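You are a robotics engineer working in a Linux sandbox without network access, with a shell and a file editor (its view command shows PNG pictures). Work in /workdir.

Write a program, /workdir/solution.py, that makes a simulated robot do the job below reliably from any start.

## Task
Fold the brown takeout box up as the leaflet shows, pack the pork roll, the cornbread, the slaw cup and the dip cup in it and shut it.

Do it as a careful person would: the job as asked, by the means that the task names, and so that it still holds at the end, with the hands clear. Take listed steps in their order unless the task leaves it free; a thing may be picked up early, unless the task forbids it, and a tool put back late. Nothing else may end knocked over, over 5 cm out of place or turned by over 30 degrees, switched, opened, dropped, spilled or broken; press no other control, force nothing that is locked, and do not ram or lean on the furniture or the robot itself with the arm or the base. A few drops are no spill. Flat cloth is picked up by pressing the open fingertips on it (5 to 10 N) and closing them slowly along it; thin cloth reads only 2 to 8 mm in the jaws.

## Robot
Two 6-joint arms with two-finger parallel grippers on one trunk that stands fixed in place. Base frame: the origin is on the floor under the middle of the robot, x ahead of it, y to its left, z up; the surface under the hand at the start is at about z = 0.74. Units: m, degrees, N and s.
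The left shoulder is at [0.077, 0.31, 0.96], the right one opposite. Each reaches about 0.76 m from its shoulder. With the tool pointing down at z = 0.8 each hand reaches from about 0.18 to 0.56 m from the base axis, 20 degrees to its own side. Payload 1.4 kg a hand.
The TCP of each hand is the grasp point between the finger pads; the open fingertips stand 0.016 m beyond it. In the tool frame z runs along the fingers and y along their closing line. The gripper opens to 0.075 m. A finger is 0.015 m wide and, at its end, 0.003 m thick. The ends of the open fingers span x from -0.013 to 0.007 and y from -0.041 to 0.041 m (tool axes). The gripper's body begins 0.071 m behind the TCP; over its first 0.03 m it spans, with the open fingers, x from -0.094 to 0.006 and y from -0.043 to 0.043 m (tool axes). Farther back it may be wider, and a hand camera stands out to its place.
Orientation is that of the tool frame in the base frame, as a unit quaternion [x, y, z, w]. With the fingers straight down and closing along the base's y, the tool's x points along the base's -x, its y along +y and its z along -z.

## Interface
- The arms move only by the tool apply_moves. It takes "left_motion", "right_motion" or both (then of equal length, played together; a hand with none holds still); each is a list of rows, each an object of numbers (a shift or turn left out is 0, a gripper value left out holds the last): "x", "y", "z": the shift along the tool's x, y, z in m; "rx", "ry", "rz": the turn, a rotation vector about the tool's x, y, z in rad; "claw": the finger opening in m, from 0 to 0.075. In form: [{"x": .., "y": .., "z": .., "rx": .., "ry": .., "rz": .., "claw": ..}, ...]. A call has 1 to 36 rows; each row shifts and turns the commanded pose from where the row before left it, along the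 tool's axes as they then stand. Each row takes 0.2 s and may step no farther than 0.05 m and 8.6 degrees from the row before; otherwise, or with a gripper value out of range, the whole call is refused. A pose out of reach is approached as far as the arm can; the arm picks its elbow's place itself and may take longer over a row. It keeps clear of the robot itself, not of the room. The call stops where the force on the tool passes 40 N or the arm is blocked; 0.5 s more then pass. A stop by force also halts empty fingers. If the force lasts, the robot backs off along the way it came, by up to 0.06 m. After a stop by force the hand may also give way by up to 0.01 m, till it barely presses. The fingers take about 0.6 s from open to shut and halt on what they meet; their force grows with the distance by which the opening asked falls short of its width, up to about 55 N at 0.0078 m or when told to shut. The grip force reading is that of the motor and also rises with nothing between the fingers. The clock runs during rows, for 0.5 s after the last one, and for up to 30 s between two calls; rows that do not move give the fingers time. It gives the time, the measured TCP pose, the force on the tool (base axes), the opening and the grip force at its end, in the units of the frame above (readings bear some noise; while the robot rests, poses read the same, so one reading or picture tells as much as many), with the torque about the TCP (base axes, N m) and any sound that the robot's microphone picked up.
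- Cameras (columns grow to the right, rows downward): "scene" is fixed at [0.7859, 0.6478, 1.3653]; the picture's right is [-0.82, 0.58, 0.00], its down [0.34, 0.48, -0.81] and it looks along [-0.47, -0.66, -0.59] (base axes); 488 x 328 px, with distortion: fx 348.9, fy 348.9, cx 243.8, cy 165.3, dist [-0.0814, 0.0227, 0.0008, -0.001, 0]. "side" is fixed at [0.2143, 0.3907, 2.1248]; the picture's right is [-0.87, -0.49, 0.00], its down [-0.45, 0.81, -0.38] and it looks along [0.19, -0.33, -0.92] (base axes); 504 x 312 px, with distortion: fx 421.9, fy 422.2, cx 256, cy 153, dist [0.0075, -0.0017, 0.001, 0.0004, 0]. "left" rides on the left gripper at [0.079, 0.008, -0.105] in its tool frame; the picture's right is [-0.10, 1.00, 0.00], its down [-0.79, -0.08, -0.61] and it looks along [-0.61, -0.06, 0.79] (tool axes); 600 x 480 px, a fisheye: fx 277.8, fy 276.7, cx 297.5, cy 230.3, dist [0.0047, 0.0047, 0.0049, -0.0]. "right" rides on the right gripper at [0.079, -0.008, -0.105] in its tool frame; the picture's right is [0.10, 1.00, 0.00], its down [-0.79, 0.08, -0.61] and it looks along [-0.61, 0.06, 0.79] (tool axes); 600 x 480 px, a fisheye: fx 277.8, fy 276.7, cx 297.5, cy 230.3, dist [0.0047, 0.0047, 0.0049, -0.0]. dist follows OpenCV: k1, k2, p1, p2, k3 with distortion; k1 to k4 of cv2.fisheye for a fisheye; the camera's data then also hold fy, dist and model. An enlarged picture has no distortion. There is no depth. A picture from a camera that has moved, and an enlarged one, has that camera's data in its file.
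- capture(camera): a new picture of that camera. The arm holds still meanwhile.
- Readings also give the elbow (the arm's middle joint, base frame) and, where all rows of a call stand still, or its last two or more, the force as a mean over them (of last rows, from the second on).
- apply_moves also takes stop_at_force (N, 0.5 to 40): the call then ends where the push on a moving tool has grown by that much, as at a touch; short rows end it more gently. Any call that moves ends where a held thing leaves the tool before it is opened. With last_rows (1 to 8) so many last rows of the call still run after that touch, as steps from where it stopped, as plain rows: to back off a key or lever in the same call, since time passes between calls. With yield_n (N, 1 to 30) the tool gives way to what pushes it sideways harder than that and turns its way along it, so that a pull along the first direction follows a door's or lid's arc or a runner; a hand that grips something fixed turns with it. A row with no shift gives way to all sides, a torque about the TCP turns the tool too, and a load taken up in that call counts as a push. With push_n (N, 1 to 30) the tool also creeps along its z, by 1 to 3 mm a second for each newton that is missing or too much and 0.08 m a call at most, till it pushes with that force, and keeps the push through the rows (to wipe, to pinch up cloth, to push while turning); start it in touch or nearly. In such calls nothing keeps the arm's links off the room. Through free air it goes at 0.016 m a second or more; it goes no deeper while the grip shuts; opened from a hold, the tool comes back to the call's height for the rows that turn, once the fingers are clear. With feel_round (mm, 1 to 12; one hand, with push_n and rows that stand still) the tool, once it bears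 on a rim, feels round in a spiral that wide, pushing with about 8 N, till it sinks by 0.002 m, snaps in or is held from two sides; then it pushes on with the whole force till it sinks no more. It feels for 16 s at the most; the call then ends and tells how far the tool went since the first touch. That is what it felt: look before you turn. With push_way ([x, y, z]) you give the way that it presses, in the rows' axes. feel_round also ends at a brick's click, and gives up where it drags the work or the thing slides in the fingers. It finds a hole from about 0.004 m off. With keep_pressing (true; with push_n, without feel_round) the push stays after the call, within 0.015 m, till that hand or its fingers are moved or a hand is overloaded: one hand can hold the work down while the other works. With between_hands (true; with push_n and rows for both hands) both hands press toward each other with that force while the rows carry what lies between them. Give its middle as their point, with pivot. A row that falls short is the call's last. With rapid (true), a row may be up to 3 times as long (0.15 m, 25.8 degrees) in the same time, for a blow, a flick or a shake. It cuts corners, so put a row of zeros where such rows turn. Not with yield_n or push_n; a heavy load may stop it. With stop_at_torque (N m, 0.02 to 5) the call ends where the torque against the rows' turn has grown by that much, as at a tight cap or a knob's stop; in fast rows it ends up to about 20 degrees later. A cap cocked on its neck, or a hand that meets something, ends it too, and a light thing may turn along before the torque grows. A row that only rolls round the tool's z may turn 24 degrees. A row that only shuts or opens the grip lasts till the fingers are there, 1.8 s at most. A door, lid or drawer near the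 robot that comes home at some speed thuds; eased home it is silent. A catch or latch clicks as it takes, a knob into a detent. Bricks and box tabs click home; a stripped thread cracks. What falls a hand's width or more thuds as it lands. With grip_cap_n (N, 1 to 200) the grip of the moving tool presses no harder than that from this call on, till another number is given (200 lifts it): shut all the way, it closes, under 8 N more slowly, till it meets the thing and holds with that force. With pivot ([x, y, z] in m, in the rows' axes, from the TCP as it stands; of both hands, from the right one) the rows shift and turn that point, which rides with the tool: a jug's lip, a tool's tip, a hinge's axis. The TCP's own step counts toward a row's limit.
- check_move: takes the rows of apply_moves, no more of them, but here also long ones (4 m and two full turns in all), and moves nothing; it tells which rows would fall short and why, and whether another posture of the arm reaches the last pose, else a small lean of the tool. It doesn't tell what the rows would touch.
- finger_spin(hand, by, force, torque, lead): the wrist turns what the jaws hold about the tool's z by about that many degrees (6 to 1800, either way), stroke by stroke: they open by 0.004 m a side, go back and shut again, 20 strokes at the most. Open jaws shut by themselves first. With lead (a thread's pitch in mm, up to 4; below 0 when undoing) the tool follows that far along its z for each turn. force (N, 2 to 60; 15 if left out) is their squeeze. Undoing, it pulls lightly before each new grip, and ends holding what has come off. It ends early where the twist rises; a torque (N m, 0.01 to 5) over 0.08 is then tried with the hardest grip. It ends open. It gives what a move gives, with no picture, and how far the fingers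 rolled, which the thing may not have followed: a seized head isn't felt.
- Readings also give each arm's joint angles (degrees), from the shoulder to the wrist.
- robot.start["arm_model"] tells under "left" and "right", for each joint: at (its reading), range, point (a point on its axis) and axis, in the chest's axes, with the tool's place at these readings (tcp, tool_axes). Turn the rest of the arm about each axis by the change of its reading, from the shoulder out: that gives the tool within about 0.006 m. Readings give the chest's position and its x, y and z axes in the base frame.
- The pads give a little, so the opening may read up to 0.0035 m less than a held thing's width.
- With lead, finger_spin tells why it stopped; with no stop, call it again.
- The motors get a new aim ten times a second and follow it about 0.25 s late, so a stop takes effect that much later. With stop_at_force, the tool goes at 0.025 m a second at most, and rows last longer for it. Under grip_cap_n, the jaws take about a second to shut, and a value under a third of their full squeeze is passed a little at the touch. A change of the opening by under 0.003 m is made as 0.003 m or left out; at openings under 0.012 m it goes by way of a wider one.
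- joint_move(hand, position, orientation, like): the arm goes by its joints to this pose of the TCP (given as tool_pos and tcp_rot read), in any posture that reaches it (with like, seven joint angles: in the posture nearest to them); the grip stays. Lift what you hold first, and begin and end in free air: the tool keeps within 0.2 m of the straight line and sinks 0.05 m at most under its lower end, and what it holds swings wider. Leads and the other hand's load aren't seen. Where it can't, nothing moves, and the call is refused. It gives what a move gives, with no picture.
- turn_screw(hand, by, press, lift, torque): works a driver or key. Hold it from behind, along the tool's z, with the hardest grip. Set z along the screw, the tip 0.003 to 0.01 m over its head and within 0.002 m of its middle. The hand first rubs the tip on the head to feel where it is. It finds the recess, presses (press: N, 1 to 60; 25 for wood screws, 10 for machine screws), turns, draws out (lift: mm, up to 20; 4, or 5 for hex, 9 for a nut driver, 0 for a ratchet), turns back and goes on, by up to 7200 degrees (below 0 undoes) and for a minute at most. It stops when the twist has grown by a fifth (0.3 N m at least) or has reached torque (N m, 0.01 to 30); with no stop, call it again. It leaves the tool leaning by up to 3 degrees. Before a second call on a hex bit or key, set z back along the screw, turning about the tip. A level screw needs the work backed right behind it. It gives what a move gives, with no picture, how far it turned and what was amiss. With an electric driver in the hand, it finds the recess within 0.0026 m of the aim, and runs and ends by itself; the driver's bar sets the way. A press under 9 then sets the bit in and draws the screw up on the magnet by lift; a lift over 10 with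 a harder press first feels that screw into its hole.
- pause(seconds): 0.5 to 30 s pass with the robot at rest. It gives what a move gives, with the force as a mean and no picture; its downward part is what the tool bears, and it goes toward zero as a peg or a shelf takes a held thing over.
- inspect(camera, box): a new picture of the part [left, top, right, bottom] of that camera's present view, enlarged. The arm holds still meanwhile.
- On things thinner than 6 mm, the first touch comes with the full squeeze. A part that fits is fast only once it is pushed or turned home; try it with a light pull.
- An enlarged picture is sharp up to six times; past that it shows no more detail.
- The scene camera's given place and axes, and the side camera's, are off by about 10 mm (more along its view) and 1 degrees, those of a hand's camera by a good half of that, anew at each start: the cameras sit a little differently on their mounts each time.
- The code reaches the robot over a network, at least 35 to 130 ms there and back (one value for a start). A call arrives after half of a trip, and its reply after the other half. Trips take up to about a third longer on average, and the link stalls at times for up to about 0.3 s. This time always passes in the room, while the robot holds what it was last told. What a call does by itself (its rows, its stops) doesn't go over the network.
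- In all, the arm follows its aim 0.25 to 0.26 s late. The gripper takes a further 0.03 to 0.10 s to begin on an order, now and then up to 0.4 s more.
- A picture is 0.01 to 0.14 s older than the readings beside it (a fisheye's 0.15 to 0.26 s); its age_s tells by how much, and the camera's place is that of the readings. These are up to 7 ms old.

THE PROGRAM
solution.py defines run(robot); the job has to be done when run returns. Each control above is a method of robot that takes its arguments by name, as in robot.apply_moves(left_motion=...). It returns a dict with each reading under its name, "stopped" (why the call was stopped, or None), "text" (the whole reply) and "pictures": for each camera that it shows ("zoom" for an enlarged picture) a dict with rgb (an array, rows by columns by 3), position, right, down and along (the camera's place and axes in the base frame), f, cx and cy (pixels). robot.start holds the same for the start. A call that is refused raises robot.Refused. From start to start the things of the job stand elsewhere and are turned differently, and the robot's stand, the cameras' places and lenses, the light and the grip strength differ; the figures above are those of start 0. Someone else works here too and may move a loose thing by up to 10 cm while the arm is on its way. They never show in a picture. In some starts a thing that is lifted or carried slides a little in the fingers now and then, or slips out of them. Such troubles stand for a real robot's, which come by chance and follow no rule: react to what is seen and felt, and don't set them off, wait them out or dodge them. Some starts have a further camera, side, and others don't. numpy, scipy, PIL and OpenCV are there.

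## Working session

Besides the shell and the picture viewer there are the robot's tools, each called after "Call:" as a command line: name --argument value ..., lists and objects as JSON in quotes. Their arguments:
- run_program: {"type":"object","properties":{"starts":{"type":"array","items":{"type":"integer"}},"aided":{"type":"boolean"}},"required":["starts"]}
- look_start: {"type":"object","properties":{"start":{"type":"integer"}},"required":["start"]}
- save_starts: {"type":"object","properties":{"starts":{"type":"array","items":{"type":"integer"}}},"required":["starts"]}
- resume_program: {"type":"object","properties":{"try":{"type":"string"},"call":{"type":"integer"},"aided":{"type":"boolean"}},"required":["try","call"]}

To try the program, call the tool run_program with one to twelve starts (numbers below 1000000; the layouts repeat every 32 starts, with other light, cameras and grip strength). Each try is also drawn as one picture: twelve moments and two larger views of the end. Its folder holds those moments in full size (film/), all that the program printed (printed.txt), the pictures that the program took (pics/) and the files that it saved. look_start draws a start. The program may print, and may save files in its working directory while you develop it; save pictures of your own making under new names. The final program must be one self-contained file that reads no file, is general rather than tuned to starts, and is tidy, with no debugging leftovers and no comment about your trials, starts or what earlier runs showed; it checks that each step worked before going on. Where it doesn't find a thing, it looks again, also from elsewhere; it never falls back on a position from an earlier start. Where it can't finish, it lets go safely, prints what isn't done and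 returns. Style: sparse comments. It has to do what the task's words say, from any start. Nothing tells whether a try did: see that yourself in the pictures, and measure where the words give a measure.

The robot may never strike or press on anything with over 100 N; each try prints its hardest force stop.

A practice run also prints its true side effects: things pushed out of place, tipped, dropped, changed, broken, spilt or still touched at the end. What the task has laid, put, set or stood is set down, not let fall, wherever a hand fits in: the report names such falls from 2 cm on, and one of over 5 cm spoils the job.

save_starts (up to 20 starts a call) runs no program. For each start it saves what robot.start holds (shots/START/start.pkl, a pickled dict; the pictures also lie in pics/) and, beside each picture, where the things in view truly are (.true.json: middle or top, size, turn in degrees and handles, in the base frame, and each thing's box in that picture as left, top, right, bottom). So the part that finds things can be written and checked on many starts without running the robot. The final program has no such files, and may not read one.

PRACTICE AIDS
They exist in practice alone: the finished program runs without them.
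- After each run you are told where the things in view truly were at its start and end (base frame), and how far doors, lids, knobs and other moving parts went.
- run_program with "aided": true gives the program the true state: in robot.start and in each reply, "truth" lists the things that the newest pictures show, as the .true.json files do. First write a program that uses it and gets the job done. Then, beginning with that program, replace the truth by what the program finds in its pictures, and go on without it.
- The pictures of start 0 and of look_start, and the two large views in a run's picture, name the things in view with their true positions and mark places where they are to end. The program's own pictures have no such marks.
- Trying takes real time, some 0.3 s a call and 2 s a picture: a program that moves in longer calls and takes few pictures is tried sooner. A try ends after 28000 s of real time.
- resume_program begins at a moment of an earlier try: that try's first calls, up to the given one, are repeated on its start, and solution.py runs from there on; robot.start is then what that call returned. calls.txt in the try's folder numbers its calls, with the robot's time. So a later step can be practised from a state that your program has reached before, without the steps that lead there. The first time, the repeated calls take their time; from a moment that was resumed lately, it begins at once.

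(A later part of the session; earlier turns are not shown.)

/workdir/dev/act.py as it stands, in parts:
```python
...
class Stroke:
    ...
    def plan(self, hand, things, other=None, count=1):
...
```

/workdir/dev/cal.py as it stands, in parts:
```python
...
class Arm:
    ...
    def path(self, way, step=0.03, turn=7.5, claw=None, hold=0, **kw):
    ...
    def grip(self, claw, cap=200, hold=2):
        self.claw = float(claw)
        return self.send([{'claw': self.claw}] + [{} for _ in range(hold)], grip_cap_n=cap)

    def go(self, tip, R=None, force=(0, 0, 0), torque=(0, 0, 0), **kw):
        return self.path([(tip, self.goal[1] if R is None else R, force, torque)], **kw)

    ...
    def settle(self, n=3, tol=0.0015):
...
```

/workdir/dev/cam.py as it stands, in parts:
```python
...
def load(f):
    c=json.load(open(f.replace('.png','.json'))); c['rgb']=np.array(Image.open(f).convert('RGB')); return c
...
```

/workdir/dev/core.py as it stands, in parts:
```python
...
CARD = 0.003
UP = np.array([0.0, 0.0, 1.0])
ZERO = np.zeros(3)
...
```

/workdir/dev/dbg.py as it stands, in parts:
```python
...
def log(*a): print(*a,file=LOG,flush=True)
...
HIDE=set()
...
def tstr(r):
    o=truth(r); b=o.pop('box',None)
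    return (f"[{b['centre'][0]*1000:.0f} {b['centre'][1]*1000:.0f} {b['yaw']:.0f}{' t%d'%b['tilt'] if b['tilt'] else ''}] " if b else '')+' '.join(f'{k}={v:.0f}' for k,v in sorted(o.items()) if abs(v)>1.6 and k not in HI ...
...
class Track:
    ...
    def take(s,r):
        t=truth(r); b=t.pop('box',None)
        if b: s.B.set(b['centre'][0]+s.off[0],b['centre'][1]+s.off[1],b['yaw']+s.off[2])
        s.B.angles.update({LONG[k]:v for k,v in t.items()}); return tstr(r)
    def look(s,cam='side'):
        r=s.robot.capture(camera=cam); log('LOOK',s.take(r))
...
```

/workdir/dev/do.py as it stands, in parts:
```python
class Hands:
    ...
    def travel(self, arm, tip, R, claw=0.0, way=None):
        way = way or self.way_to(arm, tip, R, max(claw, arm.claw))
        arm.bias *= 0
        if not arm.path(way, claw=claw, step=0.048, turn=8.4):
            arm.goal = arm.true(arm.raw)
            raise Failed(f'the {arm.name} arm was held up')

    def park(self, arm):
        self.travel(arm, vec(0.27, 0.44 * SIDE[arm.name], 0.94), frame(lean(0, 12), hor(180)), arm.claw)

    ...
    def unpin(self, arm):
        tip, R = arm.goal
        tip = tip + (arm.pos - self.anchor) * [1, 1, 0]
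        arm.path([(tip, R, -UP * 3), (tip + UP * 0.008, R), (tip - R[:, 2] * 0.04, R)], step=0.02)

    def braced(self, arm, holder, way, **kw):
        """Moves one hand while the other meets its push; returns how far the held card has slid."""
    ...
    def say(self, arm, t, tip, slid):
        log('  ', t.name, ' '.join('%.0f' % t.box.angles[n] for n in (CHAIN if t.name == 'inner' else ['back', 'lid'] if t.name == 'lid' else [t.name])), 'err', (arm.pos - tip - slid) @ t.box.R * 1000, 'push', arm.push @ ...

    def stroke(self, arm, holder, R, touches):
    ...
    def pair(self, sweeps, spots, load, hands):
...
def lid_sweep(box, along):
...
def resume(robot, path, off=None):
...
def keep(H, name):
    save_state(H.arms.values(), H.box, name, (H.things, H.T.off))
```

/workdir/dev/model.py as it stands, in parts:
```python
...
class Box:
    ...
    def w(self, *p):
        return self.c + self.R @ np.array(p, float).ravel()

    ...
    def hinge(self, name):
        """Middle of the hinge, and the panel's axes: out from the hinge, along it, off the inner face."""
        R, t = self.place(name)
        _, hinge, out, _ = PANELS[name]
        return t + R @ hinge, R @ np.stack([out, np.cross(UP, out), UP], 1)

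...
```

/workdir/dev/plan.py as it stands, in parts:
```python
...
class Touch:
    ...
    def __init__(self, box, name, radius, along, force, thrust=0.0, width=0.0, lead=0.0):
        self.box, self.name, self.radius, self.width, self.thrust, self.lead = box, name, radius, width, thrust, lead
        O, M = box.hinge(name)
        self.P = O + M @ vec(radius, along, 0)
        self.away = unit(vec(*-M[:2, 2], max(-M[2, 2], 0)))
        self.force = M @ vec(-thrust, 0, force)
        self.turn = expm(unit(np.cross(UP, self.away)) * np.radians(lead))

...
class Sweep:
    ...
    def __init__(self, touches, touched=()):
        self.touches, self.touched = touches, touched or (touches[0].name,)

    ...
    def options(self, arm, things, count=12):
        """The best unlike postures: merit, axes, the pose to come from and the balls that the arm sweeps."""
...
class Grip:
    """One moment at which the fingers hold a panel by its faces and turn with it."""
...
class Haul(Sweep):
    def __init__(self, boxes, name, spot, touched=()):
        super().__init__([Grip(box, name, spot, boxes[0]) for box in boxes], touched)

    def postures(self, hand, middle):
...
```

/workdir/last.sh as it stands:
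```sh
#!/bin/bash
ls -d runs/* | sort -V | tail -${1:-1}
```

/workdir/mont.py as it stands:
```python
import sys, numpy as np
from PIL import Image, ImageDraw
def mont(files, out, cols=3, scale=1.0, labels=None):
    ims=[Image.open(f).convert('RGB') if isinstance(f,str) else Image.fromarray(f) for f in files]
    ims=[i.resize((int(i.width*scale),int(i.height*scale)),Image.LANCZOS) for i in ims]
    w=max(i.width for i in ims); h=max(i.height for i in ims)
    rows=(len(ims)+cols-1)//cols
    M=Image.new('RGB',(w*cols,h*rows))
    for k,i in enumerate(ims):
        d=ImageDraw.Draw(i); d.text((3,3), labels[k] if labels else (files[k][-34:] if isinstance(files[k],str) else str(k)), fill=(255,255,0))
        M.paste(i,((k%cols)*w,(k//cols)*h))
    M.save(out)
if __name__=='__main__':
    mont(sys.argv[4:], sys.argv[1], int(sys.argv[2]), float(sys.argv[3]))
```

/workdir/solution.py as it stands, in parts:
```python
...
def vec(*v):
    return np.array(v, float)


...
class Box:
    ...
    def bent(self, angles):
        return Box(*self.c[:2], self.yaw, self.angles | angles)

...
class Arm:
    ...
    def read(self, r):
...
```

```bash
cd /workdir && cat dev/do.py dev/food.py mk.sh res.sh
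```

```text
class Hands:
    def __init__(self, robot, arms, box, things):
        self.robot, self.arms, self.box, self.things = robot, arms, box, things

    def balls(self, arm):
        return cloud(arm, arm.joints(*arm.goal), ik(arm.name, *arm.cmd)[0], arm.claw)

    def way_to(self, arm, tip, R, width=0.0, other=None):
        q0, q1 = arm.joints(*arm.goal), arm.joints(tip, R)
        return thin(arm, np.r_[[q0], route(arm, q0, q1, self.box, self.things, other or self.balls(arm.other), width)])

    def travel(self, arm, tip, R, claw=0.0, way=None):
        way = way or self.way_to(arm, tip, R, max(claw, arm.claw))
        arm.bias *= 0
        if not arm.path(way, claw=claw, step=0.048, turn=8.4):
            arm.goal = arm.true(arm.raw)
            raise Failed(f'the {arm.name} arm was held up')

    def park(self, arm):
        self.travel(arm, vec(0.27, 0.44 * SIDE[arm.name], 0.94), frame(lean(0, 12), hor(180)), arm.claw)

    def pin(self, arm, tip, R, load, way=None):
        self.travel(arm, tip - R[:, 2] * 0.04, R, way=way)
        arm.go(tip + UP * 0.006)
        arm.settle(2)
        arm.load = load
        arm.path([(tip - UP * 0.002, R, ZERO, ZERO, None, 2), (tip, R, -UP * 4), (tip, R, -UP * load)], step=0.02)
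        self.anchor, self.counter = arm.pos, np.zeros(3)

    def unpin(self, arm):
        tip, R = arm.goal
        tip = tip + (arm.pos - self.anchor) * [1, 1, 0]
        arm.path([(tip, R, -UP * 3), (tip + UP * 0.008, R), (tip - R[:, 2] * 0.04, R)], step=0.02)

    def braced(self, arm, holder, way, **kw):
        """Moves one hand while the other meets its push; returns how far the held card has slid."""
        if holder is None:
            if not arm.path(way, step=0.02, **kw):
                raise Failed(f'the {arm.name} arm was held up')
            return ZERO
        self.counter = capped(self.counter - (holder.pos - self.anchor) * [40, 40, 0], 1.5)
        pulls = [self.counter - (point[2] if len(point) > 2 else ZERO) * [1, 1, 0] for point in way]
        hold = [(*holder.goal, capped(pull, 0.45 * holder.load) - UP * holder.load) for pull in pulls]
        together(arm, way, holder, hold, step=0.02, **kw)
        for _ in range(3):
            if 'left the tool' in (arm.last['stopped'] or ''):
                together(arm, way[-1:], holder, hold[-1:], step=0.02, **kw)
        if arm.short:
            raise Failed(f'the {arm.name} arm was held up')
        return (holder.pos - self.anchor) * [1, 1, 0]

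    def say(self, arm, t, tip, slid):
        log('  ', t.name, ' '.join('%.0f' % t.box.angles[n] for n in (CHAIN if t.name == 'inner' else ['back', 'lid'] if t.name == 'lid' else [t.name])), 'err', (arm.pos - tip - slid) @ t.box.R * 1000, 'push', arm.push @ t.box.R, 'pin', (slid @ t.box.R * 1000)[:2], tstr(arm.last))

    def stroke(self, arm, holder, R, touches):
        first = touches[0]
        tips = [t.tips(t.turn @ R) for t in touches]
        arm.go(tips[0] + first.away * 0.012)
        arm.settle(2)
        slid, drift, found = ZERO, ZERO, ZERO
        if first.thrust:
            slid = self.braced(arm, holder, [(tips[0] - first.away * 0.004, first.turn @ R, ZERO, ZERO, None, 3), (tips[0], first.turn @ R, -first.away * first.thrust, ZERO, None, 3)])
            self.say(arm, first, tips[0], slid)
            found = first.away * np.clip((arm.pos - slid - tips[0]) @ first.away, -0.008, 0.008)
        extra = 0.0
        for tip, t in list(zip(tips, touches))[1:]:
            for _ in range(3 if t.thrust > 1 or t is touches[-1] else 1):
                slid = self.braced(arm, holder, [(tip + slid + found + drift, t.turn @ R, t.force - t.away * extra, ZERO, t.width, 2)], grip_cap_n=30)
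                self.say(arm, t, tip + found, slid)
                error = tip + slid + found - arm.pos
                lag = -error @ t.away
                drift = np.clip(drift + 0.7 * error, -0.025, 0.025)
                extra = np.clip(extra + 150 * lag, 0, 3)
                if lag < 0.0025:
                    break
        return [tip + slid + found for tip in tips]

    def crease(self, arm, holder, touch, R):
        """Bears on a folded wall till it has sunk far enough to stay upright afterwards."""
        hinge, M = self.box.bent({touch.name: 0}).hinge(touch.name)

        def polar():
            out, along, up = (arm.pos - hinge) @ M
            return np.hypot(out, up), np.degrees(np.arctan2(up, out)), along

        radius, _, along = polar()
        radius = 0.044
        sunk, pull, first = 0.0, 0.0, None
        for step in range(11):
            r, angle, now = polar()
            pull += 80 * (radius - r)
            axes = M @ ry(-142 - sunk)
            force = axes[:, 2] * norm(touch.force) * min(1, 0.35 * (step + 1))
            force = force * arm.bearable((arm.pos, R, force, ZERO)) + axes[:, 0] * np.clip(pull + 200 * (radius - r), -4, 5)
            self.braced(arm, holder, [(arm.pos + M[:, 1] * (along - now), R, force, ZERO, None, 3)])
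            if step >= 2:
                first = first or polar()[1]
                sunk = max(0, polar()[1] - first)
            log('   crease r %.1f a %.1f sunk %.1f' % (polar()[0] * 1000, polar()[1], sunk), force @ axes, tstr(arm.last))
            if sunk > 13:
                break

    def pair(self, sweeps, spots, load, hands):
        t0 = time.time()
        for total, arm, sweep, R, entry, spot, grip, *info in plan_pair([self.arms[h] for h in hands], sweeps, spots, self.things, load)[:6]:
            holder = arm.other
            q = holder.joints(spot, grip)
            try:
                ways = self.way_to(holder, spot - grip[:, 2] * 0.04, grip), self.way_to(arm, entry, sweep.touches[0].turn @ R, other=cloud(holder, q, [q, loaded(holder.name, q, -UP * load)]))
                break
            except Failed as e:
                log(e)
        else:
            raise Failed('no way to reach it with both hands')
        B = self.box
        log('plan %.2f' % total, arm.name, sweep.touches[0].name, np.round(np.array(info) * [1000, 100, 100]), 'z', R[:, 2] @ B.R, 'x', R[:, 0] @ B.R, 'pin', B.b(spot)[:2] * 1000, grip[:, 2] @ B.R, 't %.0f' % (time.time() - t0))
        assert total > 0.1
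        self.pin(holder, spot, grip, load, ways[0])
        self.travel(arm, entry, sweep.touches[0].turn @ R, way=ways[1])
        return arm, holder, sweep, R

    def fold(self, sweeps, spots, load=10, hold=0, hands=('right', 'left')):
        arm, holder, sweep, R = self.pair(sweeps, spots, load, hands)
        touches = [t for t in sweep.touches if norm(t.force) < 8]
        tips = self.stroke(arm, holder, R, touches)
        for t in sweep.touches[len(touches):]:
            self.crease(arm, holder, t, R)
        if hold:
            self.robot.pause(seconds=hold)
        name = touches[0].name
        log('held', tstr(self.robot.pause(seconds=0.5)))
        rest = 0.5 * sweep.touches[-1].box.angles[name]
        way = [(tip, t.turn @ R) for tip, t in zip(tips, touches) if t.box.angles[name] > rest - 18][::-1]
        self.braced(arm, holder, way + [(way[-1][0] - way[-1][1][:, 2] * 0.05, way[-1][1])])
        self.T.take(arm.last)
        self.box.angles[name] = rest + 8
        self.park(arm)
        self.unpin(holder)
        self.park(holder)
        self.T.look()

    def roll_front(self, hands=('left', 'right')):
        box = self.box
        spots = [box.w(x, y, CARD) for x in (-0.05, 0, 0.05) for y in (0.0, 0.03, 0.06)]
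        arm, holder, sweep, R = self.pair([Rollover(box, along) for along in (-0.02, 0, 0.02)], spots, 10, hands)
        tips = self.stroke(arm, holder, R, sweep.touches)
        tip = sweep.clamp.tips(R) + tips[-1] - sweep.touches[-1].tips(R)
        self.robot.capture(camera=arm.name)
        for width in (0.027, 0.021, 0.015, 0.009, 0.0):
            self.braced(arm, holder, [(tip - box.R[:, 1] * 0.0 , R, -UP * 2, ZERO, width, 3)], grip_cap_n=40)
            log('clamp', arm.width, arm.last[arm.name + '_finger_force'], (arm.pos - tip) @ box.R * 1000, tstr(arm.last))
        self.robot.capture(camera=arm.name); self.robot.capture(camera=holder.name)
        self.braced(arm, holder, [(tip, R, -UP * 8, ZERO, None, 6)], grip_cap_n=30)
        log('down', arm.width, (arm.pos - tip) @ box.R * 1000, tstr(arm.last))
        return arm, holder, tip, R

    def drag(self, goal, spots, load=10):
        box = self.box
        score, arm, spot, stance = plan_drag(self.arms.values(), box, goal, spots, self.things, load)
        log('DRAG', arm.name, '%.2f' % score, spot * 1000, stance[:, 2], stance[:, 0])
        if score < 0:
            raise Failed('no way to slide the box')
        R = box.R @ stance
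        tip = box.w(spot) + UP * lowest(R)
        self.travel(arm, tip + UP * 0.05, R, WIDE)
        arm.go(tip + UP * 0.006)
        arm.settle(2)
        arm.path([(tip - UP * 0.002, R, ZERO, ZERO, None, 2), (tip, R, -UP * load, ZERO, None, 2)])
        p, Q = arm.true(arm.raw)
        held = box.b(p), box.R.T @ Q

        def carried():
            p, Q = arm.true(arm.raw)
            yaw = azimuth((Q @ held[1].T)[:, 0])
            return Box(*(p - rz(yaw) @ held[0])[:2], yaw, box.angles)

        extra = np.zeros(3)
        for _ in range(5):
            now = carried()
            shift, turn = goal.w(spot) - now.w(spot), wrap(goal.yaw - now.yaw)
            log('   left', shift * 1000, '%.1f' % turn, 'push', arm.push, tstr(arm.last))
            if norm(shift) < 0.004 and abs(turn) < 1.5:
                break
            force = (unit(shift) * 0.5 * min(1, norm(shift) / 0.01) - UP) * load + extra
            torque = UP * np.clip(turn / 20, -0.2, 0.2)
            steps = [between(now, goal, share) for share in np.linspace(0, 1, 2 + int(norm(shift) / 0.03 + abs(turn) / 8))]
            arm.path([(b.w(spot) + UP * lowest(R), b.R @ stance, force, torque) for b in steps], step=0.02, turn=5)
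            extra = np.clip(extra + (goal.w(spot) - carried().w(spot)) * 100, -3, 3)
        now = carried()
        box.set(*now.c[:2], now.yaw)
        tip, R = box.w(spot) + UP * lowest(R), box.R @ stance
        arm.path([(tip, R, -UP * load, ZERO, None, 2), (tip, R, -UP * 2), (tip + UP * 0.01, R), (tip + UP * 0.05, R)], step=0.02)
        log('   box', box.c[:2] * 1000, '%.1f' % box.yaw, 'off', self.T.off * [1000, 1000, 1], tstr(arm.last))
        return arm

    def haul(self, hauls):
        options = [(*o, haul, arm) for haul in hauls for arm in self.arms.values() for o in haul.options(arm, self.things, 1)]
        if not options:
            raise Failed('no way to take hold of it')
        score, R, entry, _, haul, arm = max(options, key=lambda o: o[0])
        first, last = haul.touches[0], haul.touches[-1]
        log('HAUL', arm.name, '%.2f' % score, R[:, 2] @ self.box.R, self.box.b(first.P) * 1000)
        self.travel(arm, entry, R, first.width)
        arm.go(first.P + first.away * 0.012)
        arm.settle(2)
        arm.go(first.P)
        arm.grip(0, 20, hold=1)
        log('  w', arm.width, tstr(arm.last))
        for t in haul.touches[1:]:
            arm.path([(t.P, t.turn @ R, t.force)], step=0.025, turn=6)
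            log('  err', (arm.pos - t.P) @ self.box.R * 1000, tstr(arm.last))
        arm.settle(2)
        log('  err', (arm.pos - t.P) @ self.box.R * 1000, tstr(arm.last))
        return arm, haul, R

    def land(self, arm, bite, roll, share):
        self.travel(arm, *bite.point(roll, WIDE, 0.02 + bite.length * sind(bite.box.angles[bite.name]))[:2], claw=WIDE)
        arm.go(*bite.point(roll, WIDE, 0.007)[:2])
        arm.settle()
        arm.path([bite.point(roll, WIDE, -0.001)[:2] + (ZERO, ZERO, None, 2), bite.point(roll, WIDE, 0, 9, 0, share) + (None, 2)])
        st('press', bite, arm)

    def let_go(self, arm, bite, roll):
        bite.foot = bite.foot + 0.7 * bite.slip(arm, roll)
        arm.path([bite.point(roll, arm.width, 0, 8), bite.point(roll, WIDE, 0, 5) + (WIDE, 3), bite.point(roll * 0.7, WIDE, 0.008)[:2], bite.point(0, WIDE, 0.07)[:2]], grip_cap_n=200)

    def nip(self, arm, bite, level):
        """Takes the panel between its edge and the crease and rolls it up; tells how that went."""
        angle, top = bite.box.angles[bite.name], bite.top
        roll, share = (level, 0.4) if angle < 7 else (min(2, level + angle / 8), 0)
        self.land(arm, bite, roll, share)
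        width = bite.length * cosd(angle) + 0.005
        bite.foot = bite.foot + bite.M[:, 0] * (bite.behind - 0.005)
        arm.path([bite.point(roll, width, 0, 9, 0, share) + (width, 3)], hold=1, grip_cap_n=200)
        grip = arm.last[arm.name + '_finger_force']
        st('close %.0f' % grip, bite, arm)
        if grip < 2.5:
            result = 'low' if bite.slip(arm, roll) @ bite.M[:, 0] > 0.002 else 'high'
            self.let_go(arm, bite, roll)
            return result
        bite.foot = bite.foot + 0.7 * bite.slip(arm, roll)
        way = [bite.point(roll, width, 0, 22, 1, share) + (None, 2), bite.point(roll + 0.5, width, 0, 22, 1) + (width - 0.0035, 2)]
        way += [bite.point(r, width - 0.002, 0, 22 - r / 6, 1 - r / 20, 0, 0.2) for r in np.linspace(4, top, 7)]
        arm.path(way, hold=2)
        grip = arm.last[arm.name + '_finger_force']
        st('top %.0f' % grip, bite, arm)
        self.let_go(arm, bite, top)
        return 'lifted' if grip > 1.5 else 'slipped'

    def lift(self, name, alongs, goal=13, hands=('right', 'left'), watch=None):
        level = -2.0
        for attempt in range(6):
            angle = sum(self.box.angles[n] for n in watch or [name])
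            if angle >= goal:
                break
            score, arm, bite, info = plan_bite([self.arms[h] for h in hands], self.box, name, self.things, alongs, 0.009 if name == 'top' else 0.011)
            log('NIP', name, '%.0f' % angle, arm.name, '%.2f' % score, info, 'level %.1f' % level)
            assert score > 0.2
            hands = (arm.name,)
            result = self.nip(arm, bite, level)
            level += {'high': -0.9, 'low': 0.9, 'slipped': -0.4}.get(result, 0)
            log(result, self.T.take(arm.last))
            self.T.look(arm.name)
        self.park(arm)


def wall_sweep(box, name, along, press=16):
    start, length = box.angles[name], span(name)
    angles = np.linspace(start, 136, max(4, int((136 - start) / 14)))
    touches = [Touch(box.bent({name: a}), name, length - np.interp(a, (15, 25, 45, 100, 125), (0.05, 0.032, 0.019, 0.015, 0.01)), along,
                     np.interp(a - start, (0, 15, 100), (0.5, 1.2, 2.5)), np.interp(a, (30, 65), (3, 0))) for a in angles]
    return Sweep(touches + [Touch(box.bent({name: 146}), name, length - 0.01, along, press)])


def tuck_sweep(box, name, along, top):
    start, length = box.angles[name], span(name)
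    angles = np.r_[np.arange(start, 55, 12), np.linspace(65, top, int((top - 35) / 17))]
    return Sweep([Touch(box.bent({name: a}), name, length - np.interp(a, (15, 25, 45, 100), (0.042, 0.03, 0.017, 0.013)), along,
                        np.interp(a - start, (0, 15, 100), (0.5, 1.2, 3.5)), np.interp(a, (30, 65), (4.5, 0))) for a in angles])


def lid_sweep(box, along):
    now = box.angles['back'], box.angles['lid']
    states = [now] + [np.maximum(now, s) for s in ((58, 3), (74, 5), (89, 9), (90, 25), (90, 42), (90, 56), (90, 66), (90, 72), (90, 77), (90, 82), (90, 87), (90, 91))]
    touches = []
    for back, lid in states:
        total = back + lid
        touches.append(Touch(box.bent({'back': back, 'lid': lid}), 'lid', span('lid') - 0.025 / sind(min(total, 65)), along, np.interp(total, (now[0] + now[1], 100, 160, 180), (0, 1, 1.5, 4)),
                             np.interp(total, (100, 130), (0, -1)), lead=np.interp(total, (60, 110), (25, 0.1))))
    return Sweep(touches, ('lid', 'flap'))


def back_sweep(box, name, along):
    return Sweep([Touch(box.bent({name: a}), name, 0.04, along, f) for a, f in ((box.angles[name], 0), (86, 1), (91, 1.5), (96, 2))])


def ear_sweep(box, name, lead, top=150):
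    side = np.sign(box.hinge(name)[1][2, 1])
    angles = np.linspace(box.angles[name], top, 8)
    return Sweep([Touch(box.bent({name: a}), name, 0.044, -side * 0.012, np.interp(a - angles[0], (0, 30, 150), (0, 0.5, 0.8)), lead=lead) for a in angles])


def foods(r):
    return [(np.array(t['centre']), rz(t['yaw']), np.array(t['size']) / 2) for t in r['truth'] if t['name'] in ('pork roll', 'cornbread', 'slaw cup', 'dip cup')]


def resume(robot, path, off=None):
    L, R, B = load_state(robot, path)
    if off is None:
        things, off = load_state.extra
    else:
        things, off = foods(robot.start), [B.c[0] - off[0], B.c[1] - off[1], B.yaw - off[2]]
    H = Hands(robot, {'left': L, 'right': R}, B, things)
    H.T = Track(robot, B, off)
    return H, L, R, B


def keep(H, name):
    save_state(H.arms.values(), H.box, name, (H.things, H.T.off))


FOODS = {'pork roll': (0.125, 0.052, 0.038), 'cornbread': (0.052, 0.052, 0.034), 'slaw cup': (0.056, 0.056, 0.04), 'dip cup': (0.05, 0.05, 0.032)}
SQUEEZE = {'pork roll': 12, 'cornbread': 4, 'slaw cup': 6, 'dip cup': 6}


class Food:
    def __init__(self, name, x, y, yaw, floor=TABLE):
        self.name, self.size, self.round = name, vec(*FOODS[name]), 'cup' in name
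        self.c, self.yaw = vec(x, y, floor), yaw

    def slabs(self):
        middle, half = self.c + UP * self.size[2] / 2, self.size / 2
        if self.round:
            return [(middle, rz(a), half * [0.98, 0.55, 1]) for a in (0, 60, 120)]
        return [(middle, rz(self.yaw), half)]

    def turns(self):
        """Turns after which it looks the same."""
        return np.arange(0, 360, 15 if self.round else 180 if self.size[0] > 0.1 else 90)

    def grips(self):
        """Fingertip places and tool axes in the thing's own frame, and their drawbacks."""
        long = self.size[0] > 0.1
        grid = np.meshgrid(self.turns(), np.arange(-30, 56, 7.0), (0, -12, 12, -24, 24) if long else (0,), (0, -0.02, 0.02, -0.04, 0.04) if long else (0,))
        turn, pitch, side, along = (a.ravel() for a in grid)
        Rs = rz(turn) @ rx(side) @ ry(-pitch) @ frame(-UP, vec(-1, 0, 0))
        low = 0.008 + lowest(Rs, self.size[1] + 0.012)
        depth = np.clip(self.size[2] * 0.55 - low, 0.004, 0.01)
        tips = np.multiply.outer(along, vec(1, 0, 0)) + Rs[..., 2] * [1, 1, 0] * depth[:, None] + UP * np.maximum(low, self.size[2] * 0.3)[:, None]
        return tips, Rs, np.abs(pitch) / 250 + np.abs(side) / 80 + np.abs(along) * 8


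def plan_carry(arm, food, goals, box, things, high):
    """The best grip with which this hand can take the thing to one of the goals: merit, grip, goal and turn."""
    tips, Rs, flaw = food.grips()
    wide, loose = min(WIDE, food.size[1] + 0.022), food.size[1] + 0.009
    P, Q = food.c + tips @ rz(food.yaw).T, rz(food.yaw) @ Rs
    take = rate(arm, [(P + UP * z, Q, ZERO, box, (), wide) for z in (0, 0.025, high)], things) - flaw
    best = -np.inf, None, None, None
    for i in np.argsort(-take)[:14]:
        if take[i] < max(best[0], 0.05):
            break
        ends = [(goal, goal.yaw + turn) for goal in goals for turn in goal.turns()]
        places, yaws = np.array([goal.c for goal, _ in ends]), np.array([yaw for _, yaw in ends])
        P1, Q1 = places + rz(yaws) @ tips[i], rz(yaws) @ Rs[i]
        q0, q1 = arm.joints(P[i], Q[i]), arm.joints(P1, Q1)
        rough = q1[:, 0] - q0[0] - (q1[:, 5] - q0[5])
        turn = rough + wrap(yaws - food.yaw - rough)
        moments = [(P1 + UP * z, Q1, ZERO, box, (), loose) for z in (0, 0.025, high)]
        moments += [(P[i] + (P1 - P[i]) * f + UP * high, rz(turn * f) @ Q[i], ZERO, box, (), loose) for f in (0.25, 0.5, 0.75)]
        score = np.minimum(take[i], rate(arm, moments, things) * 1.5 - flaw[i]) - np.abs(turn) / 1500
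        k = np.argmax(score)
        if score[k] > best[0]:
            best = score[k], (tips[i], Rs[i]), ends[k][0], turn[k]
    return best


def carry(H, arm, food, grip, goal, turn, high):
    tip, R = food.c + rz(food.yaw) @ grip[0], rz(food.yaw) @ grip[1]
    end, R1 = goal.c + rz(food.yaw + turn) @ grip[0], rz(turn) @ R
    H.travel(arm, tip + UP * high, R, min(WIDE, food.size[1] + 0.022))
    arm.go(tip + UP * 0.035)
    arm.settle(2)
    H.robot.capture(camera=arm.name)
    arm.go(tip, step=0.015)
    arm.settle(1)
    arm.grip(0, SQUEEZE[food.name], hold=1)
    say = lambda s: log('  ', s, 'w %.1f' % (arm.width * 1000), arm.last[arm.name + '_finger_force'], 'err', (arm.pos - arm.goal[0]) * 1000, arm.force, [(np.array(t['centre']) * 1000, t['yaw'], t['tilt']) for t in arm.last.get('truth', []) if t['name'] == food.name])
    say('shut')
    arm.go(tip + UP * high, step=0.02)
    say('up')
    arm.path([(tip + (end - tip) * f + UP * high, rz(turn * f) @ R) for f in np.linspace(0, 1, 7)[1:]], step=0.035)
    arm.settle(2)
    say('over')
    H.robot.capture(camera=arm.name)
    arm.go(end + UP * 0.006, step=0.02)
    arm.settle(1)
    arm.go(end - UP * 0.003, step=0.005)
    say('down')
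    arm.grip(arm.width + 0.009, hold=1)
    arm.go(end + UP * high, step=0.02)
    say('free')
    food.c, food.yaw = goal.c, food.yaw + turn
#!/bin/bash
cat dev/core.py dev/model.py dev/dbg.py dev/vis.py dev/cal.py dev/plan.py dev/do.py dev/food.py - > solution.py
#!/bin/bash
D=$(./last.sh); echo $D last call: $(tail -1 $D/calls.txt | cut -c1-30); sed 's/  */ /g' $D/log.txt; python3 mont.py m.png ${1:-4} ${2:-0.7} $(ls $D/pics/*.png | grep -v /000 | tail -n +${3:-2})
```

Call:
resume_program --try "074_start17" --call 644 --aided true

```text
start 17: the program ran to its end; ended at 1196 s after 47 calls; force stops 0; side effects: to roll broken; picture: runs/075_start17/film.png
truly, at the start (base frame, m): brown takeout box middle [0.412, -0.213, 0.741], turned 175.0 degrees; pork roll middle [0.495, 0.037, 0.759], turned -2.0 degrees; brown takeout box inside top [0.412, -0.215, 0.743], turned 175.0 degrees; cornbread middle [0.349, 0.072, 0.757], turned 54.0 degrees; slaw cup middle [0.577, 0.185, 0.76], turned -172.0 degrees; dip cup middle [0.459, 0.211, 0.756], turned 15.0 degrees; brown takeout box right side middle [0.285, -0.203, 0.741], turned to 0.0 degrees (shut 90.0, open 0.0); brown takeout box right front ear middle [0.294, -0.086, 0.741], turned to -0.0 degrees (shut 90.0, open 0.0); brown takeout box front wall middle [0.422, -0.095, 0.741], turned to -0.0 degrees (shut 90.0, open 0.0); brown takeout box wall top middle [0.424, -0.066, 0.741], turned to -0.0 degrees (shut 90.0, open 0.0); brown takeout box right back ear middle [0.275, -0.32, 0.741], turned to 0.0 degrees (shut 90.0, open 0.0); brown takeout box inner wall middle [0.426, -0.036, 0.741], turned to -0.0 degrees (shut 90.0, open 0.0); brown takeout box back wall middle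 [0.403, -0.331, 0.741], turned to -0.0 degrees (shut 90.0, open 0.0); brown takeout box left side middle [0.54, -0.223, 0.741], turned to 0.0 degrees (shut 90.0, open 0.0); brown takeout box left front ear middle [0.549, -0.106, 0.741], turned to -0.0 degrees (shut 90.0, open 0.0); brown takeout box right lid wing middle [0.276, -0.438, 0.741], turned to 0.0 degrees (shut 90.0, open 0.0)
truly, at the end (base frame, m): brown takeout box middle [0.33, 0.107, 0.741], turned -169.0 degrees; pork roll middle [0.326, 0.115, 0.762], turned 20.0 degrees; brown takeout box inside top [0.33, 0.105, 0.743], turned -169.0 degrees; cornbread middle [0.258, 0.151, 0.76], turned 11.0 degrees; slaw cup middle [0.646, 0.117, 0.76], turned -179.0 degrees; dip cup middle [0.315, 0.164, 0.759], turned 15.0 degrees; brown takeout box wall top middle [0.313, 0.194, 0.795], turned to 81.0 degrees (shut 90.0, open 0.0); brown takeout box front wall middle [0.312, 0.197, 0.768], turned to 89.5 degrees (shut 90.0, open 0.0); brown takeout box inner wall middle [0.314, 0.19, 0.769], turned to 98.1 degrees (shut 90.0, open 0.0); brown takeout box lid flap middle [0.389, -0.203, 0.764], turned to 95.8 degrees (shut 90.0, open 0.0); brown takeout box right lid wing middle [0.274, -0.143, 0.762], turned to 75.9 degrees (shut 90.0, open 0.0); brown takeout box lid middle [0.373, -0.12, 0.742], turned to -0.1 degrees (shut 90.0, open 0.0); brown takeout box left side middle [0.429, 0.126, 0.768], turned to 89.9 degrees (shut 90.0, open 0.0); brown takeout box right side middle [0.23, 0.088, 0.768], turned to 90.0 degrees (shut 90.0, open 0.0); brown takeout box left lid wing middle [0.477, -0.104, 0.761], turned to 67.5 degrees (shut 90.0, open 0.0)
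truly, parts that move: brown takeout box right side turns from 90 (shut) to 0 (open) degrees: 0 at the start, 0 to 90.1 on the way, 90 at the end; brown takeout box right front ear turns from 90 (shut) to 0 (open) degrees: -0 at the start, -0 to 89.6 on the way, 89.6 at the end; brown takeout box front wall turns from 90 (shut) to 0 (open) degrees: -0 at the start, -0 to 89.6 on the way, 89.5 at the end; brown takeout box wall top turns from 90 (shut) to 0 (open) degrees: -0 at the start, -0 to 81.3 on the way, 81 at the end; brown takeout box right back ear turns from 90 (shut) to 0 (open) degrees: 0 at the start, 0 to 84.8 on the way, 84.5 at the end; brown takeout box inner wall turns from 90 (shut) to 0 (open) degrees: -0 at the start, -0 to 99.2 on the way, 98.1 at the end; brown takeout box back wall turns from 90 (shut) to 0 (open) degrees: -0 at the start, -0.1 to 13.4 on the way, 0.1 at the end; brown takeout box left side turns from 90 (shut) to 0 (open) degrees: 0 at the start, 0 to 90 on the way, 89.9 at the end
solution.py:1332: RuntimeWarning: divide by zero encountered in scalar divide
  touches.append(Touch(box.bent({'back': back, 'lid': lid}), 'lid', span('lid') - 0.025 / sind(min(total, 65)), along, np.interp(total, (now[0] + now[1], 100, 160, 180), (0, 1, 1.5, 4)),
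solution.py:773: RuntimeWarning: invalid value encountered in matmul
  Q = np.moveaxis((P[..., None, :] - middle + edges @ np.swapaxes(Rs, -1, -2)) @ R, -1, 0)
solution.py:801: RuntimeWarning: invalid value encountered in subtract
  d = (tips - P) @ self.away
solution.py:479: RuntimeWarning: invalid value encountered in matmul
  q, reach = ik(self.name, (tip - cal[6:9] - s) @ B + s - B.T @ R @ cal[18:21], B.T @ R)
```

```bash
cd /workdir && ./res.sh 4 0.7
```

```text
runs/075_start17 last call: 691 1196.2 s capture
plan 0.62 left near wing [41. 80. 90.] z [ 0.1 0.5 -0.9] x [ 0.1 -0.9 -0.5] pin [-40. 230.] [ 0.2 -0.6 -0.8] t 7
 near wing 17 err [-4.9 2.5 0.2] push [-4.2 -0.1 0.5] pin [ 3.3 -1.1] [381 29 180] flap=96 lw=68 rw=17
 near wing 29 err [ 1.6 1.7 -3.7] push [-4.7 -2.1 2.6] pin [ 3.2 -1.1] [381 29 180] flap=96 lw=68 rw=19
 near wing 41 err [ 5.2 1.7 -4.8] push [-4.1 -2.8 4.2] pin [ 2.1 -1.1] [381 29 180] flap=96 lw=68 rw=29
 near wing 41 err [ 1.8 1.5 -0.7] push [-5.4 -2.9 4. ] pin [ 3. -1.] [381 29 180] flap=96 lw=68 rw=34
 near wing 53 err [3.8 1.5 0.7] push [-5. -2.9 4.5] pin [ 2.2 -1.1] [381 29 180] flap=96 lw=68 rw=45
 near wing 53 err [0.8 1.2 2.7] push [-5.7 -2.1 2.6] pin [ 2.8 -1.1] [381 29 180] flap=96 lw=68 rw=49
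 near wing 65 err [0.8 1.4 4.9] push [-5.3 -1. 0.6] pin [ 1.9 -1.1] [381 29 180] flap=96 lw=68 rw=62
 near wing 81 err [-16.2 2.2 6.9] push [-4.3 -0.7 -0.9] pin [ 2.7 -1.1] [381 29 180] flap=96 lw=68 rw=100
 near wing 96 err [-1.3 2.4 4.6] push [-3. 0.2 -3.1] pin [ 1.3 -1. ] [381 29 180] flap=96 lw=68 rw=100
 near wing 112 err [0.9 1.8 3.1] push [-3.3 -0.4 -3.5] pin [ 1.4 -1. ] [381 29 180] flap=96 lw=68 rw=112
 near wing 128 err [3.3 1.2 0.9] push [-3.7 -0.2 -4.7] pin [ 1.3 -1. ] [381 29 180] flap=96 lw=68 rw=125
 near wing 128 err [-1. 0.9 -1.2] push [-3.8 -0.6 -4.3] pin [ 1.5 -1. ] [381 29 180] flap=96 lw=68 rw=132
held [381 29 180] flap=96 lw=68 rw=133
LOOK [381 29 180] flap=96 lw=68 rw=76
HAUL left 0.51 [-0.2 0.7 -0.7] [103.8 277. 28.7]
 w 0.0025 [381 29 180] flap=96 lw=68 rw=76
 err [-0.3 0.1 -9.8] [376 40 -179 t5] bw=4 flap=96 lid=-2 lw=68 rw=76
 err [ 0.6 4.7 -8.5] [367 55 -177 t13] bw=4 flap=96 lid=-2 lw=68 rw=78
 err [-2.2 4.8 -5.6] [358 85 -175 t18] bw=5 flap=96 lw=68 rw=80
 err [-3.3 6.1 -1. ] [350 120 -173 t22] bw=6 flap=96 lid=2 lw=68 rw=82
 err [-6. 6.5 6.7] [345 159 -171 t22] bw=8 flap=96 lid=7 lw=68 rw=86
 err [-7.6 4.7 7.6] [339 199 -169 t18] bw=13 flap=96 lid=13 lw=68 rw=89
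 err [-0.5 0. 1.3] [335 205 -169 t17] bw=13 flap=96 lid=13 lw=68 rw=89
back [329 110 -169 t16] bw=4 flap=96 lw=68 rw=82
LOOK [330 107 -169] flap=96 lw=68 rw=76
LID left nan [-0.1 -0.5 -0.9] [ 0.8 0.5 -0.4]
FAIL no free way for the left arm
```

View /workdir/m.png

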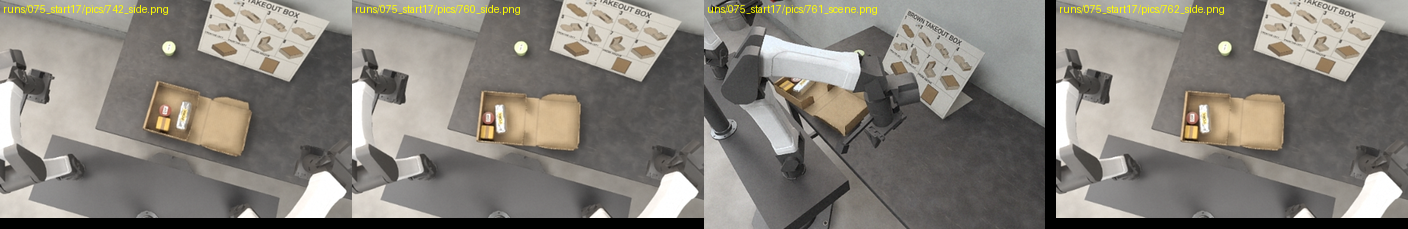

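```bash
cd /workdir
grep -n capture runs/075_start17/calls.txt | tail -5; cat t.py | head -40; python3 - <<'E'
import pickle
d=pickle.load(open('/workdir/runs/075_start17/s10.pkl','rb'))
print(d['box']); print([(t[0].round(3),t[2].round(3)) for t in d['extra'][0]])
E
```

```text
644:644 1115.4 s capture
671:671 1166.9 s capture
689:689 1195.1 s capture
690:690 1196.2 s capture
691:691 1196.2 s capture
from solution import *
class Rb:
    start=pickle.load(open('shots/17/start.pkl','rb'))
rb=Rb(); rb.start['truth']=[]
H,L,R,B=resume(rb,'/workdir/runs/074_start17/s_far.pkl')
np.set_printoptions(precision=2)
B.angles['near wing']=72
boxes=[B]+[B.bent({'back':a,'lid':a/10}) for a in (15,30,45,60,75,88)]
for n,s in (('near wing',1),('far wing',-1)):
  h=Haul(boxes,n,vec(0.028,s*0.03,0))
  for a in (L,R): print(n,a.name,[(o[0],o[1][:,2]@B.R) for o in h.options(a,H.things,1)])
(np.float64(0.38688412326322097), np.float64(0.0287110737487325), np.float64(180.59261477454055), {'base': 0.0, 'front': 89.5, 'top': 80.9, 'inner': 98.2, 'back': 0.0, 'lid': 0.0, 'flap': 96.1, 'near': 90.0, 'near back ear': 84.6, 'near front ear': 89.6, 'near wing': 75.9, 'far': 89.9, 'far back ear': 84.1, 'far front ear': 89.6, 'far wing': 67.7})
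[(array([0.652, 0.117, 0.76 ]), array([0.027, 0.015, 0.02 ])), (array([0.652, 0.117, 0.76 ]), array([0.027, 0.015, 0.02 ])), (array([0.652, 0.117, 0.76 ]), array([0.027, 0.015, 0.02 ]))]
```

```bash
cd /workdir && python3 - <<'E'
import re
s=open('dev/plan.py').read()
s=s.replace("""    def __init__(self, boxes, name, spot, touched=()):
        super().__init__([Grip(box, name, spot, boxes[0]) for box in boxes], touched)
""","""    def __init__(self, boxes, name, spot, touched=(), swivel=0.6):
        super().__init__([Grip(box, name, spot, boxes[0], swivel) for box in boxes], touched)
""")
open('dev/plan.py','w').write(s)
s=open('dev/do.py').read()
s=s.replace("self.travel(arm, entry, sweep.touches[0].turn @ R, way=ways[1])","self.travel(arm, entry, sweep.touches[0].turn @ R, sweep.touches[0].width, ways[1])")
open('dev/do.py','w').write(s)
E
./mk.sh <<'E'
E
cat > t.py <<'E'
from solution import *
class Rb:
    start=pickle.load(open('shots/17/start.pkl','rb'))
rb=Rb(); rb.start['truth']=[]
H,L,R,B=resume(rb,'/workdir/runs/075_start17/s10.pkl')
np.set_printoptions(precision=2)
for top in (60,88):
 boxes=[B]+[B.bent({'back':a,'lid':a/10}) for a in np.linspace(0,top,7)[1:]]
 for sw in (0.6,0.8,1):
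  for n,s in (('near wing',1),('far wing',-1)):
   for al in (0.0,0.035):
    h=Haul(boxes,n,vec(0.026,s*al,0),(n,'flap'),sw)
    print(top,sw,n,al,[(a.name,[(round(o[0],2),o[1][:,2]@B.R) for o in h.options(a,H.things,1)]) for a in (L,R)])
E
python3 t.py
```

```text
60 0.6 near wing 0.0 [('left', [(np.float64(0.99), array([-0.23,  0.36, -0.91]))]), ('right', [(np.float64(1.0), array([-0.24, -0.12, -0.96]))])]
60 0.6 near wing 0.035 [('left', [(np.float64(0.99), array([-0.22,  0.47, -0.86]))]), ('right', [(np.float64(0.99), array([-0.24, -0.24, -0.94]))])]
60 0.6 far wing 0.0 [('left', []), ('right', [])]
60 0.6 far wing 0.035 [('left', []), ('right', [])]
60 0.8 near wing 0.0 [('left', [(np.float64(0.99), array([-0.23,  0.36, -0.91]))]), ('right', [(np.float64(1.0), array([-0.24,  0.  , -0.97]))])]
60 0.8 near wing 0.035 [('left', [(np.float64(0.99), array([-0.22,  0.47, -0.86]))]), ('right', [(np.float64(1.0), array([-0.24, -0.12, -0.96]))])]
60 0.8 far wing 0.0 [('left', []), ('right', [])]
60 0.8 far wing 0.035 [('left', []), ('right', [])]
60 1 near wing 0.0 [('left', [(np.float64(0.99), array([-0.23,  0.36, -0.91]))]), ('right', [(np.float64(1.0), array([-0.24,  0.  , -0.97]))])]
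60 1 near wing 0.035 [('left', [(np.float64(0.99), array([-0.22,  0.47, -0.86]))]), ('right', [(np.float64(1.0), array([-0.24,  0.  , -0.97]))])]
60 1 far wing 0.0 [('left', []), ('right', [])]
60 1 far wing 0.035 [('left', []), ('right', [])]
88 0.6 near wing 0.0 [('left', [(np.float64(0.99), array([-0.23,  0.36, -0.91]))]), ('right', [(np.float64(0.21), array([-0.2 , -0.57, -0.79]))])]
88 0.6 near wing 0.035 [('left', [(np.float64(0.99), array([-0.22,  0.47, -0.86]))]), ('right', [])]
88 0.6 far wing 0.0 [('left', []), ('right', [])]
88 0.6 far wing 0.035 [('left', []), ('right', [])]
88 0.8 near wing 0.0 [('left', [(np.float64(0.99), array([-0.22,  0.47, -0.86]))]), ('right', [(np.float64(0.23), array([-0.24, -0.24, -0.94]))])]
88 0.8 near wing 0.035 [('left', [(np.float64(0.99), array([-0.22,  0.47, -0.86]))]), ('right', [(np.float64(0.86), array([-0.22, -0.47, -0.86]))])]
88 0.8 far wing 0.0 [('left', []), ('right', [])]
88 0.8 far wing 0.035 [('left', []), ('right', [])]
88 1 near wing 0.0 [('left', [(np.float64(0.51), array([-0.2 ,  0.57, -0.79]))]), ('right', [(np.float64(0.23), array([-0.24,  0.12, -0.96]))])]
88 1 near wing 0.035 [('left', [(np.float64(0.98), array([-0.2 ,  0.57, -0.79]))]), ('right', [(np.float64(0.75), array([-0.24, -0.12, -0.96]))])]
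88 1 far wing 0.0 [('left', []), ('right', [])]
88 1 far wing 0.035 [('left', []), ('right', [])]
```

```bash
cd /workdir && ./mk.sh <<'E'
def run(robot):
    H,L,R,B=resume(robot,'/workdir/runs/075_start17/s10.pkl'); HIDE.update(('lbe','rbe','rs','rfe','lfe','ls','top','iw','fw'))
    try:
        boxes=[B]+[B.bent({'back':a,'lid':a/10}) for a in (10,20,32,46,60,75,88)]
        n='near wing'
        spots=[B.w(-0.058,y,CARD) for y in (-.02,-.035)]
        arm,holder,haul,Q=H.pair([Haul(boxes,n,vec(0.026,0.035,0),(n,'flap'),sw) for sw in (0.8,1)],spots,10,('right',))
        first=haul.touches[0]
        arm.go(first.P+first.away*0.012); arm.settle(2); arm.go(first.P); arm.grip(0,8,hold=1)
        log('w',arm.width)
        for t in haul.touches[1:]:
            slid=H.braced(arm,holder,[(t.P,t.turn@Q,t.box.hinge('lid')[1]@vec(0.5,0,1),ZERO,None,2)])
            H.say(arm,t,t.P,slid)
        robot.capture(camera='scene')
        H.braced(arm,holder,[(t.P,t.turn@Q) for t in haul.touches[-2:4:-1]]); log('back',tstr(arm.last))
        tip,Q=arm.goal
        arm.path([(tip,Q,ZERO,ZERO,0.03,3),(tip-Q[:,2]*0.05,Q)],grip_cap_n=200)
        log(H.T.take(arm.last)); H.park(arm); H.unpin(holder); H.park(holder); H.T.look()
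        keep(H,'s11')
        options=[(*o,sw,a) for sw in [lid_sweep(B,0)] for a in (L,R) for o in sw.options(a,H.things,1)]
        score,Q,entry,_,sw,arm=max(options,key=lambda o:o[0]); log('LID',arm.name,score,Q[:,2]@B.R,Q[:,0]@B.R)
        H.travel(arm,entry,sw.touches[0].turn@Q)
        tips=H.stroke(arm,None,Q,sw.touches)
        robot.capture(camera='scene')
        arm.path([(tips[-1],Q,-UP*9,ZERO,None,4)]); log('press',tstr(arm.last))
        arm.go(tips[-1]+UP*0.06); log('up',H.T.take(arm.last))
        H.park(arm); log(tstr(robot.pause(seconds=3))); H.T.look()
        keep(H,'s12')
    except (Failed,AssertionError) as e:
        log('FAIL',e)
    robot.capture(camera='scene'); robot.capture(camera='side')
E
```

```text
(no output)
```

Call:
resume_program --try "075_start17" --call 671 --aided true

```text
start 17: the program ran to its end; ended at 1228 s after 43 calls; force stops 0; side effects: to roll broken; takeout lid is still touched; pork roll was let fall 3 cm into its place; picture: runs/076_start17/film.png
truly, at the start (base frame, m): brown takeout box middle [0.412, -0.213, 0.741], turned 175.0 degrees; pork roll middle [0.495, 0.037, 0.759], turned -2.0 degrees; brown takeout box inside top [0.412, -0.215, 0.743], turned 175.0 degrees; cornbread middle [0.349, 0.072, 0.757], turned 54.0 degrees; slaw cup middle [0.577, 0.185, 0.76], turned -172.0 degrees; dip cup middle [0.459, 0.211, 0.756], turned 15.0 degrees; brown takeout box right side middle [0.285, -0.203, 0.741], turned to 0.0 degrees (shut 90.0, open 0.0); brown takeout box right front ear middle [0.294, -0.086, 0.741], turned to -0.0 degrees (shut 90.0, open 0.0); brown takeout box front wall middle [0.422, -0.095, 0.741], turned to -0.0 degrees (shut 90.0, open 0.0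); brown takeout box wall top middle [0.424, -0.066, 0.741], turned to -0.0 degrees (shut 90.0, open 0.0); brown takeout box right back ear middle [0.275, -0.32, 0.741], turned to 0.0 degrees (shut 90.0, open 0.0); brown takeout box inner wall middle [0.426, -0.036, 0.741], turned to -0.0 degrees (shut 90.0, open 0.0); brown takeout box back wall middle [0.403, -0.331, 0.741], turned to -0.0 degrees (shut 90.0, open 0.0); brown takeout box left side middle [0.54, -0.223, 0.741], turned to 0.0 degrees (shut 90.0, open 0.0); brown takeout box left front ear middle [0.549, -0.106, 0.741], turned to -0.0 degrees (shut 90.0, open 0.0); brown takeout box right lid wing middle [0.276, -0.438, 0.741], turned to 0.0 degrees (shut 90.0, open 0.0)
truly, at the end (base frame, m): brown takeout box middle [0.4, 0.13, 0.741], turned -179.0 degrees; pork roll middle [0.398, 0.075, 0.762], turned 1.0 degrees; brown takeout box inside top [0.4, 0.128, 0.743], turned -179.0 degrees; cornbread middle [0.34, 0.146, 0.76], turned 4.0 degrees; slaw cup middle [0.646, 0.117, 0.76], turned -179.0 degrees; dip cup middle [0.396, 0.154, 0.759], turned 5.0 degrees; brown takeout box lid middle [0.401, 0.099, 0.857], turned to 43.2 degrees (shut 90.0, open 0.0); brown takeout box lid flap middle [0.399, 0.173, 0.903], turned to 95.9 degrees (shut 90.0, open 0.0); brown takeout box right lid wing middle [0.292, 0.112, 0.848], turned to 57.0 degrees (shut 90.0, open 0.0); brown takeout box left lid wing middle [0.509, 0.116, 0.848], turned to 56.5 degrees (shut 90.0, open 0.0); brown takeout box wall top middle [0.398, 0.219, 0.795], turned to 80.3 degrees (shut 90.0, open 0.0); brown takeout box back wall middle [0.402, 0.039, 0.768], turned to 90.6 degrees (shut 90.0, open 0.0); brown takeout box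 inner wall middle [0.398, 0.215, 0.77], turned to 98.8 degrees (shut 90.0, open 0.0); brown takeout box right back ear middle [0.329, 0.042, 0.769], turned to 93.2 degrees (shut 90.0, open 0.0); brown takeout box left back ear middle [0.475, 0.045, 0.769], turned to 93.1 degrees (shut 90.0, open 0.0); brown takeout box right side middle [0.298, 0.128, 0.768], turned to 88.4 degrees (shut 90.0, open 0.0)
truly, parts that move: brown takeout box right side turns from 90 (shut) to 0 (open) degrees: 0 at the start, 0 to 90 on the way, 88.4 at the end; brown takeout box right front ear turns from 90 (shut) to 0 (open) degrees: -0 at the start, -0 to -0 on the way, -0 at the end; brown takeout box front wall turns from 90 (shut) to 0 (open) degrees: -0 at the start, -0 to 89.5 on the way, 89.5 at the end; brown takeout box wall top turns from 90 (shut) to 0 (open) degrees: -0 at the start, -0 to 80.9 on the way, 80.3 at the end; brown takeout box right back ear turns from 90 (shut) to 0 (open) degrees: 0 at the start, 0 to 97.2 on the way, 93.2 at the end; brown takeout box inner wall turns from 90 (shut) to 0 (open) degrees: -0 at the start, -0 to 98.8 on the way, 98.8 at the end; brown takeout box back wall turns from 90 (shut) to 0 (open) degrees: -0 at the start, -0 to 90.8 on the way, 90.6 at the end; brown takeout box left side turns from 90 (shut) to 0 (open) degrees: 0 at the start, 0 to 90 on the way, 88.9 at the end
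```

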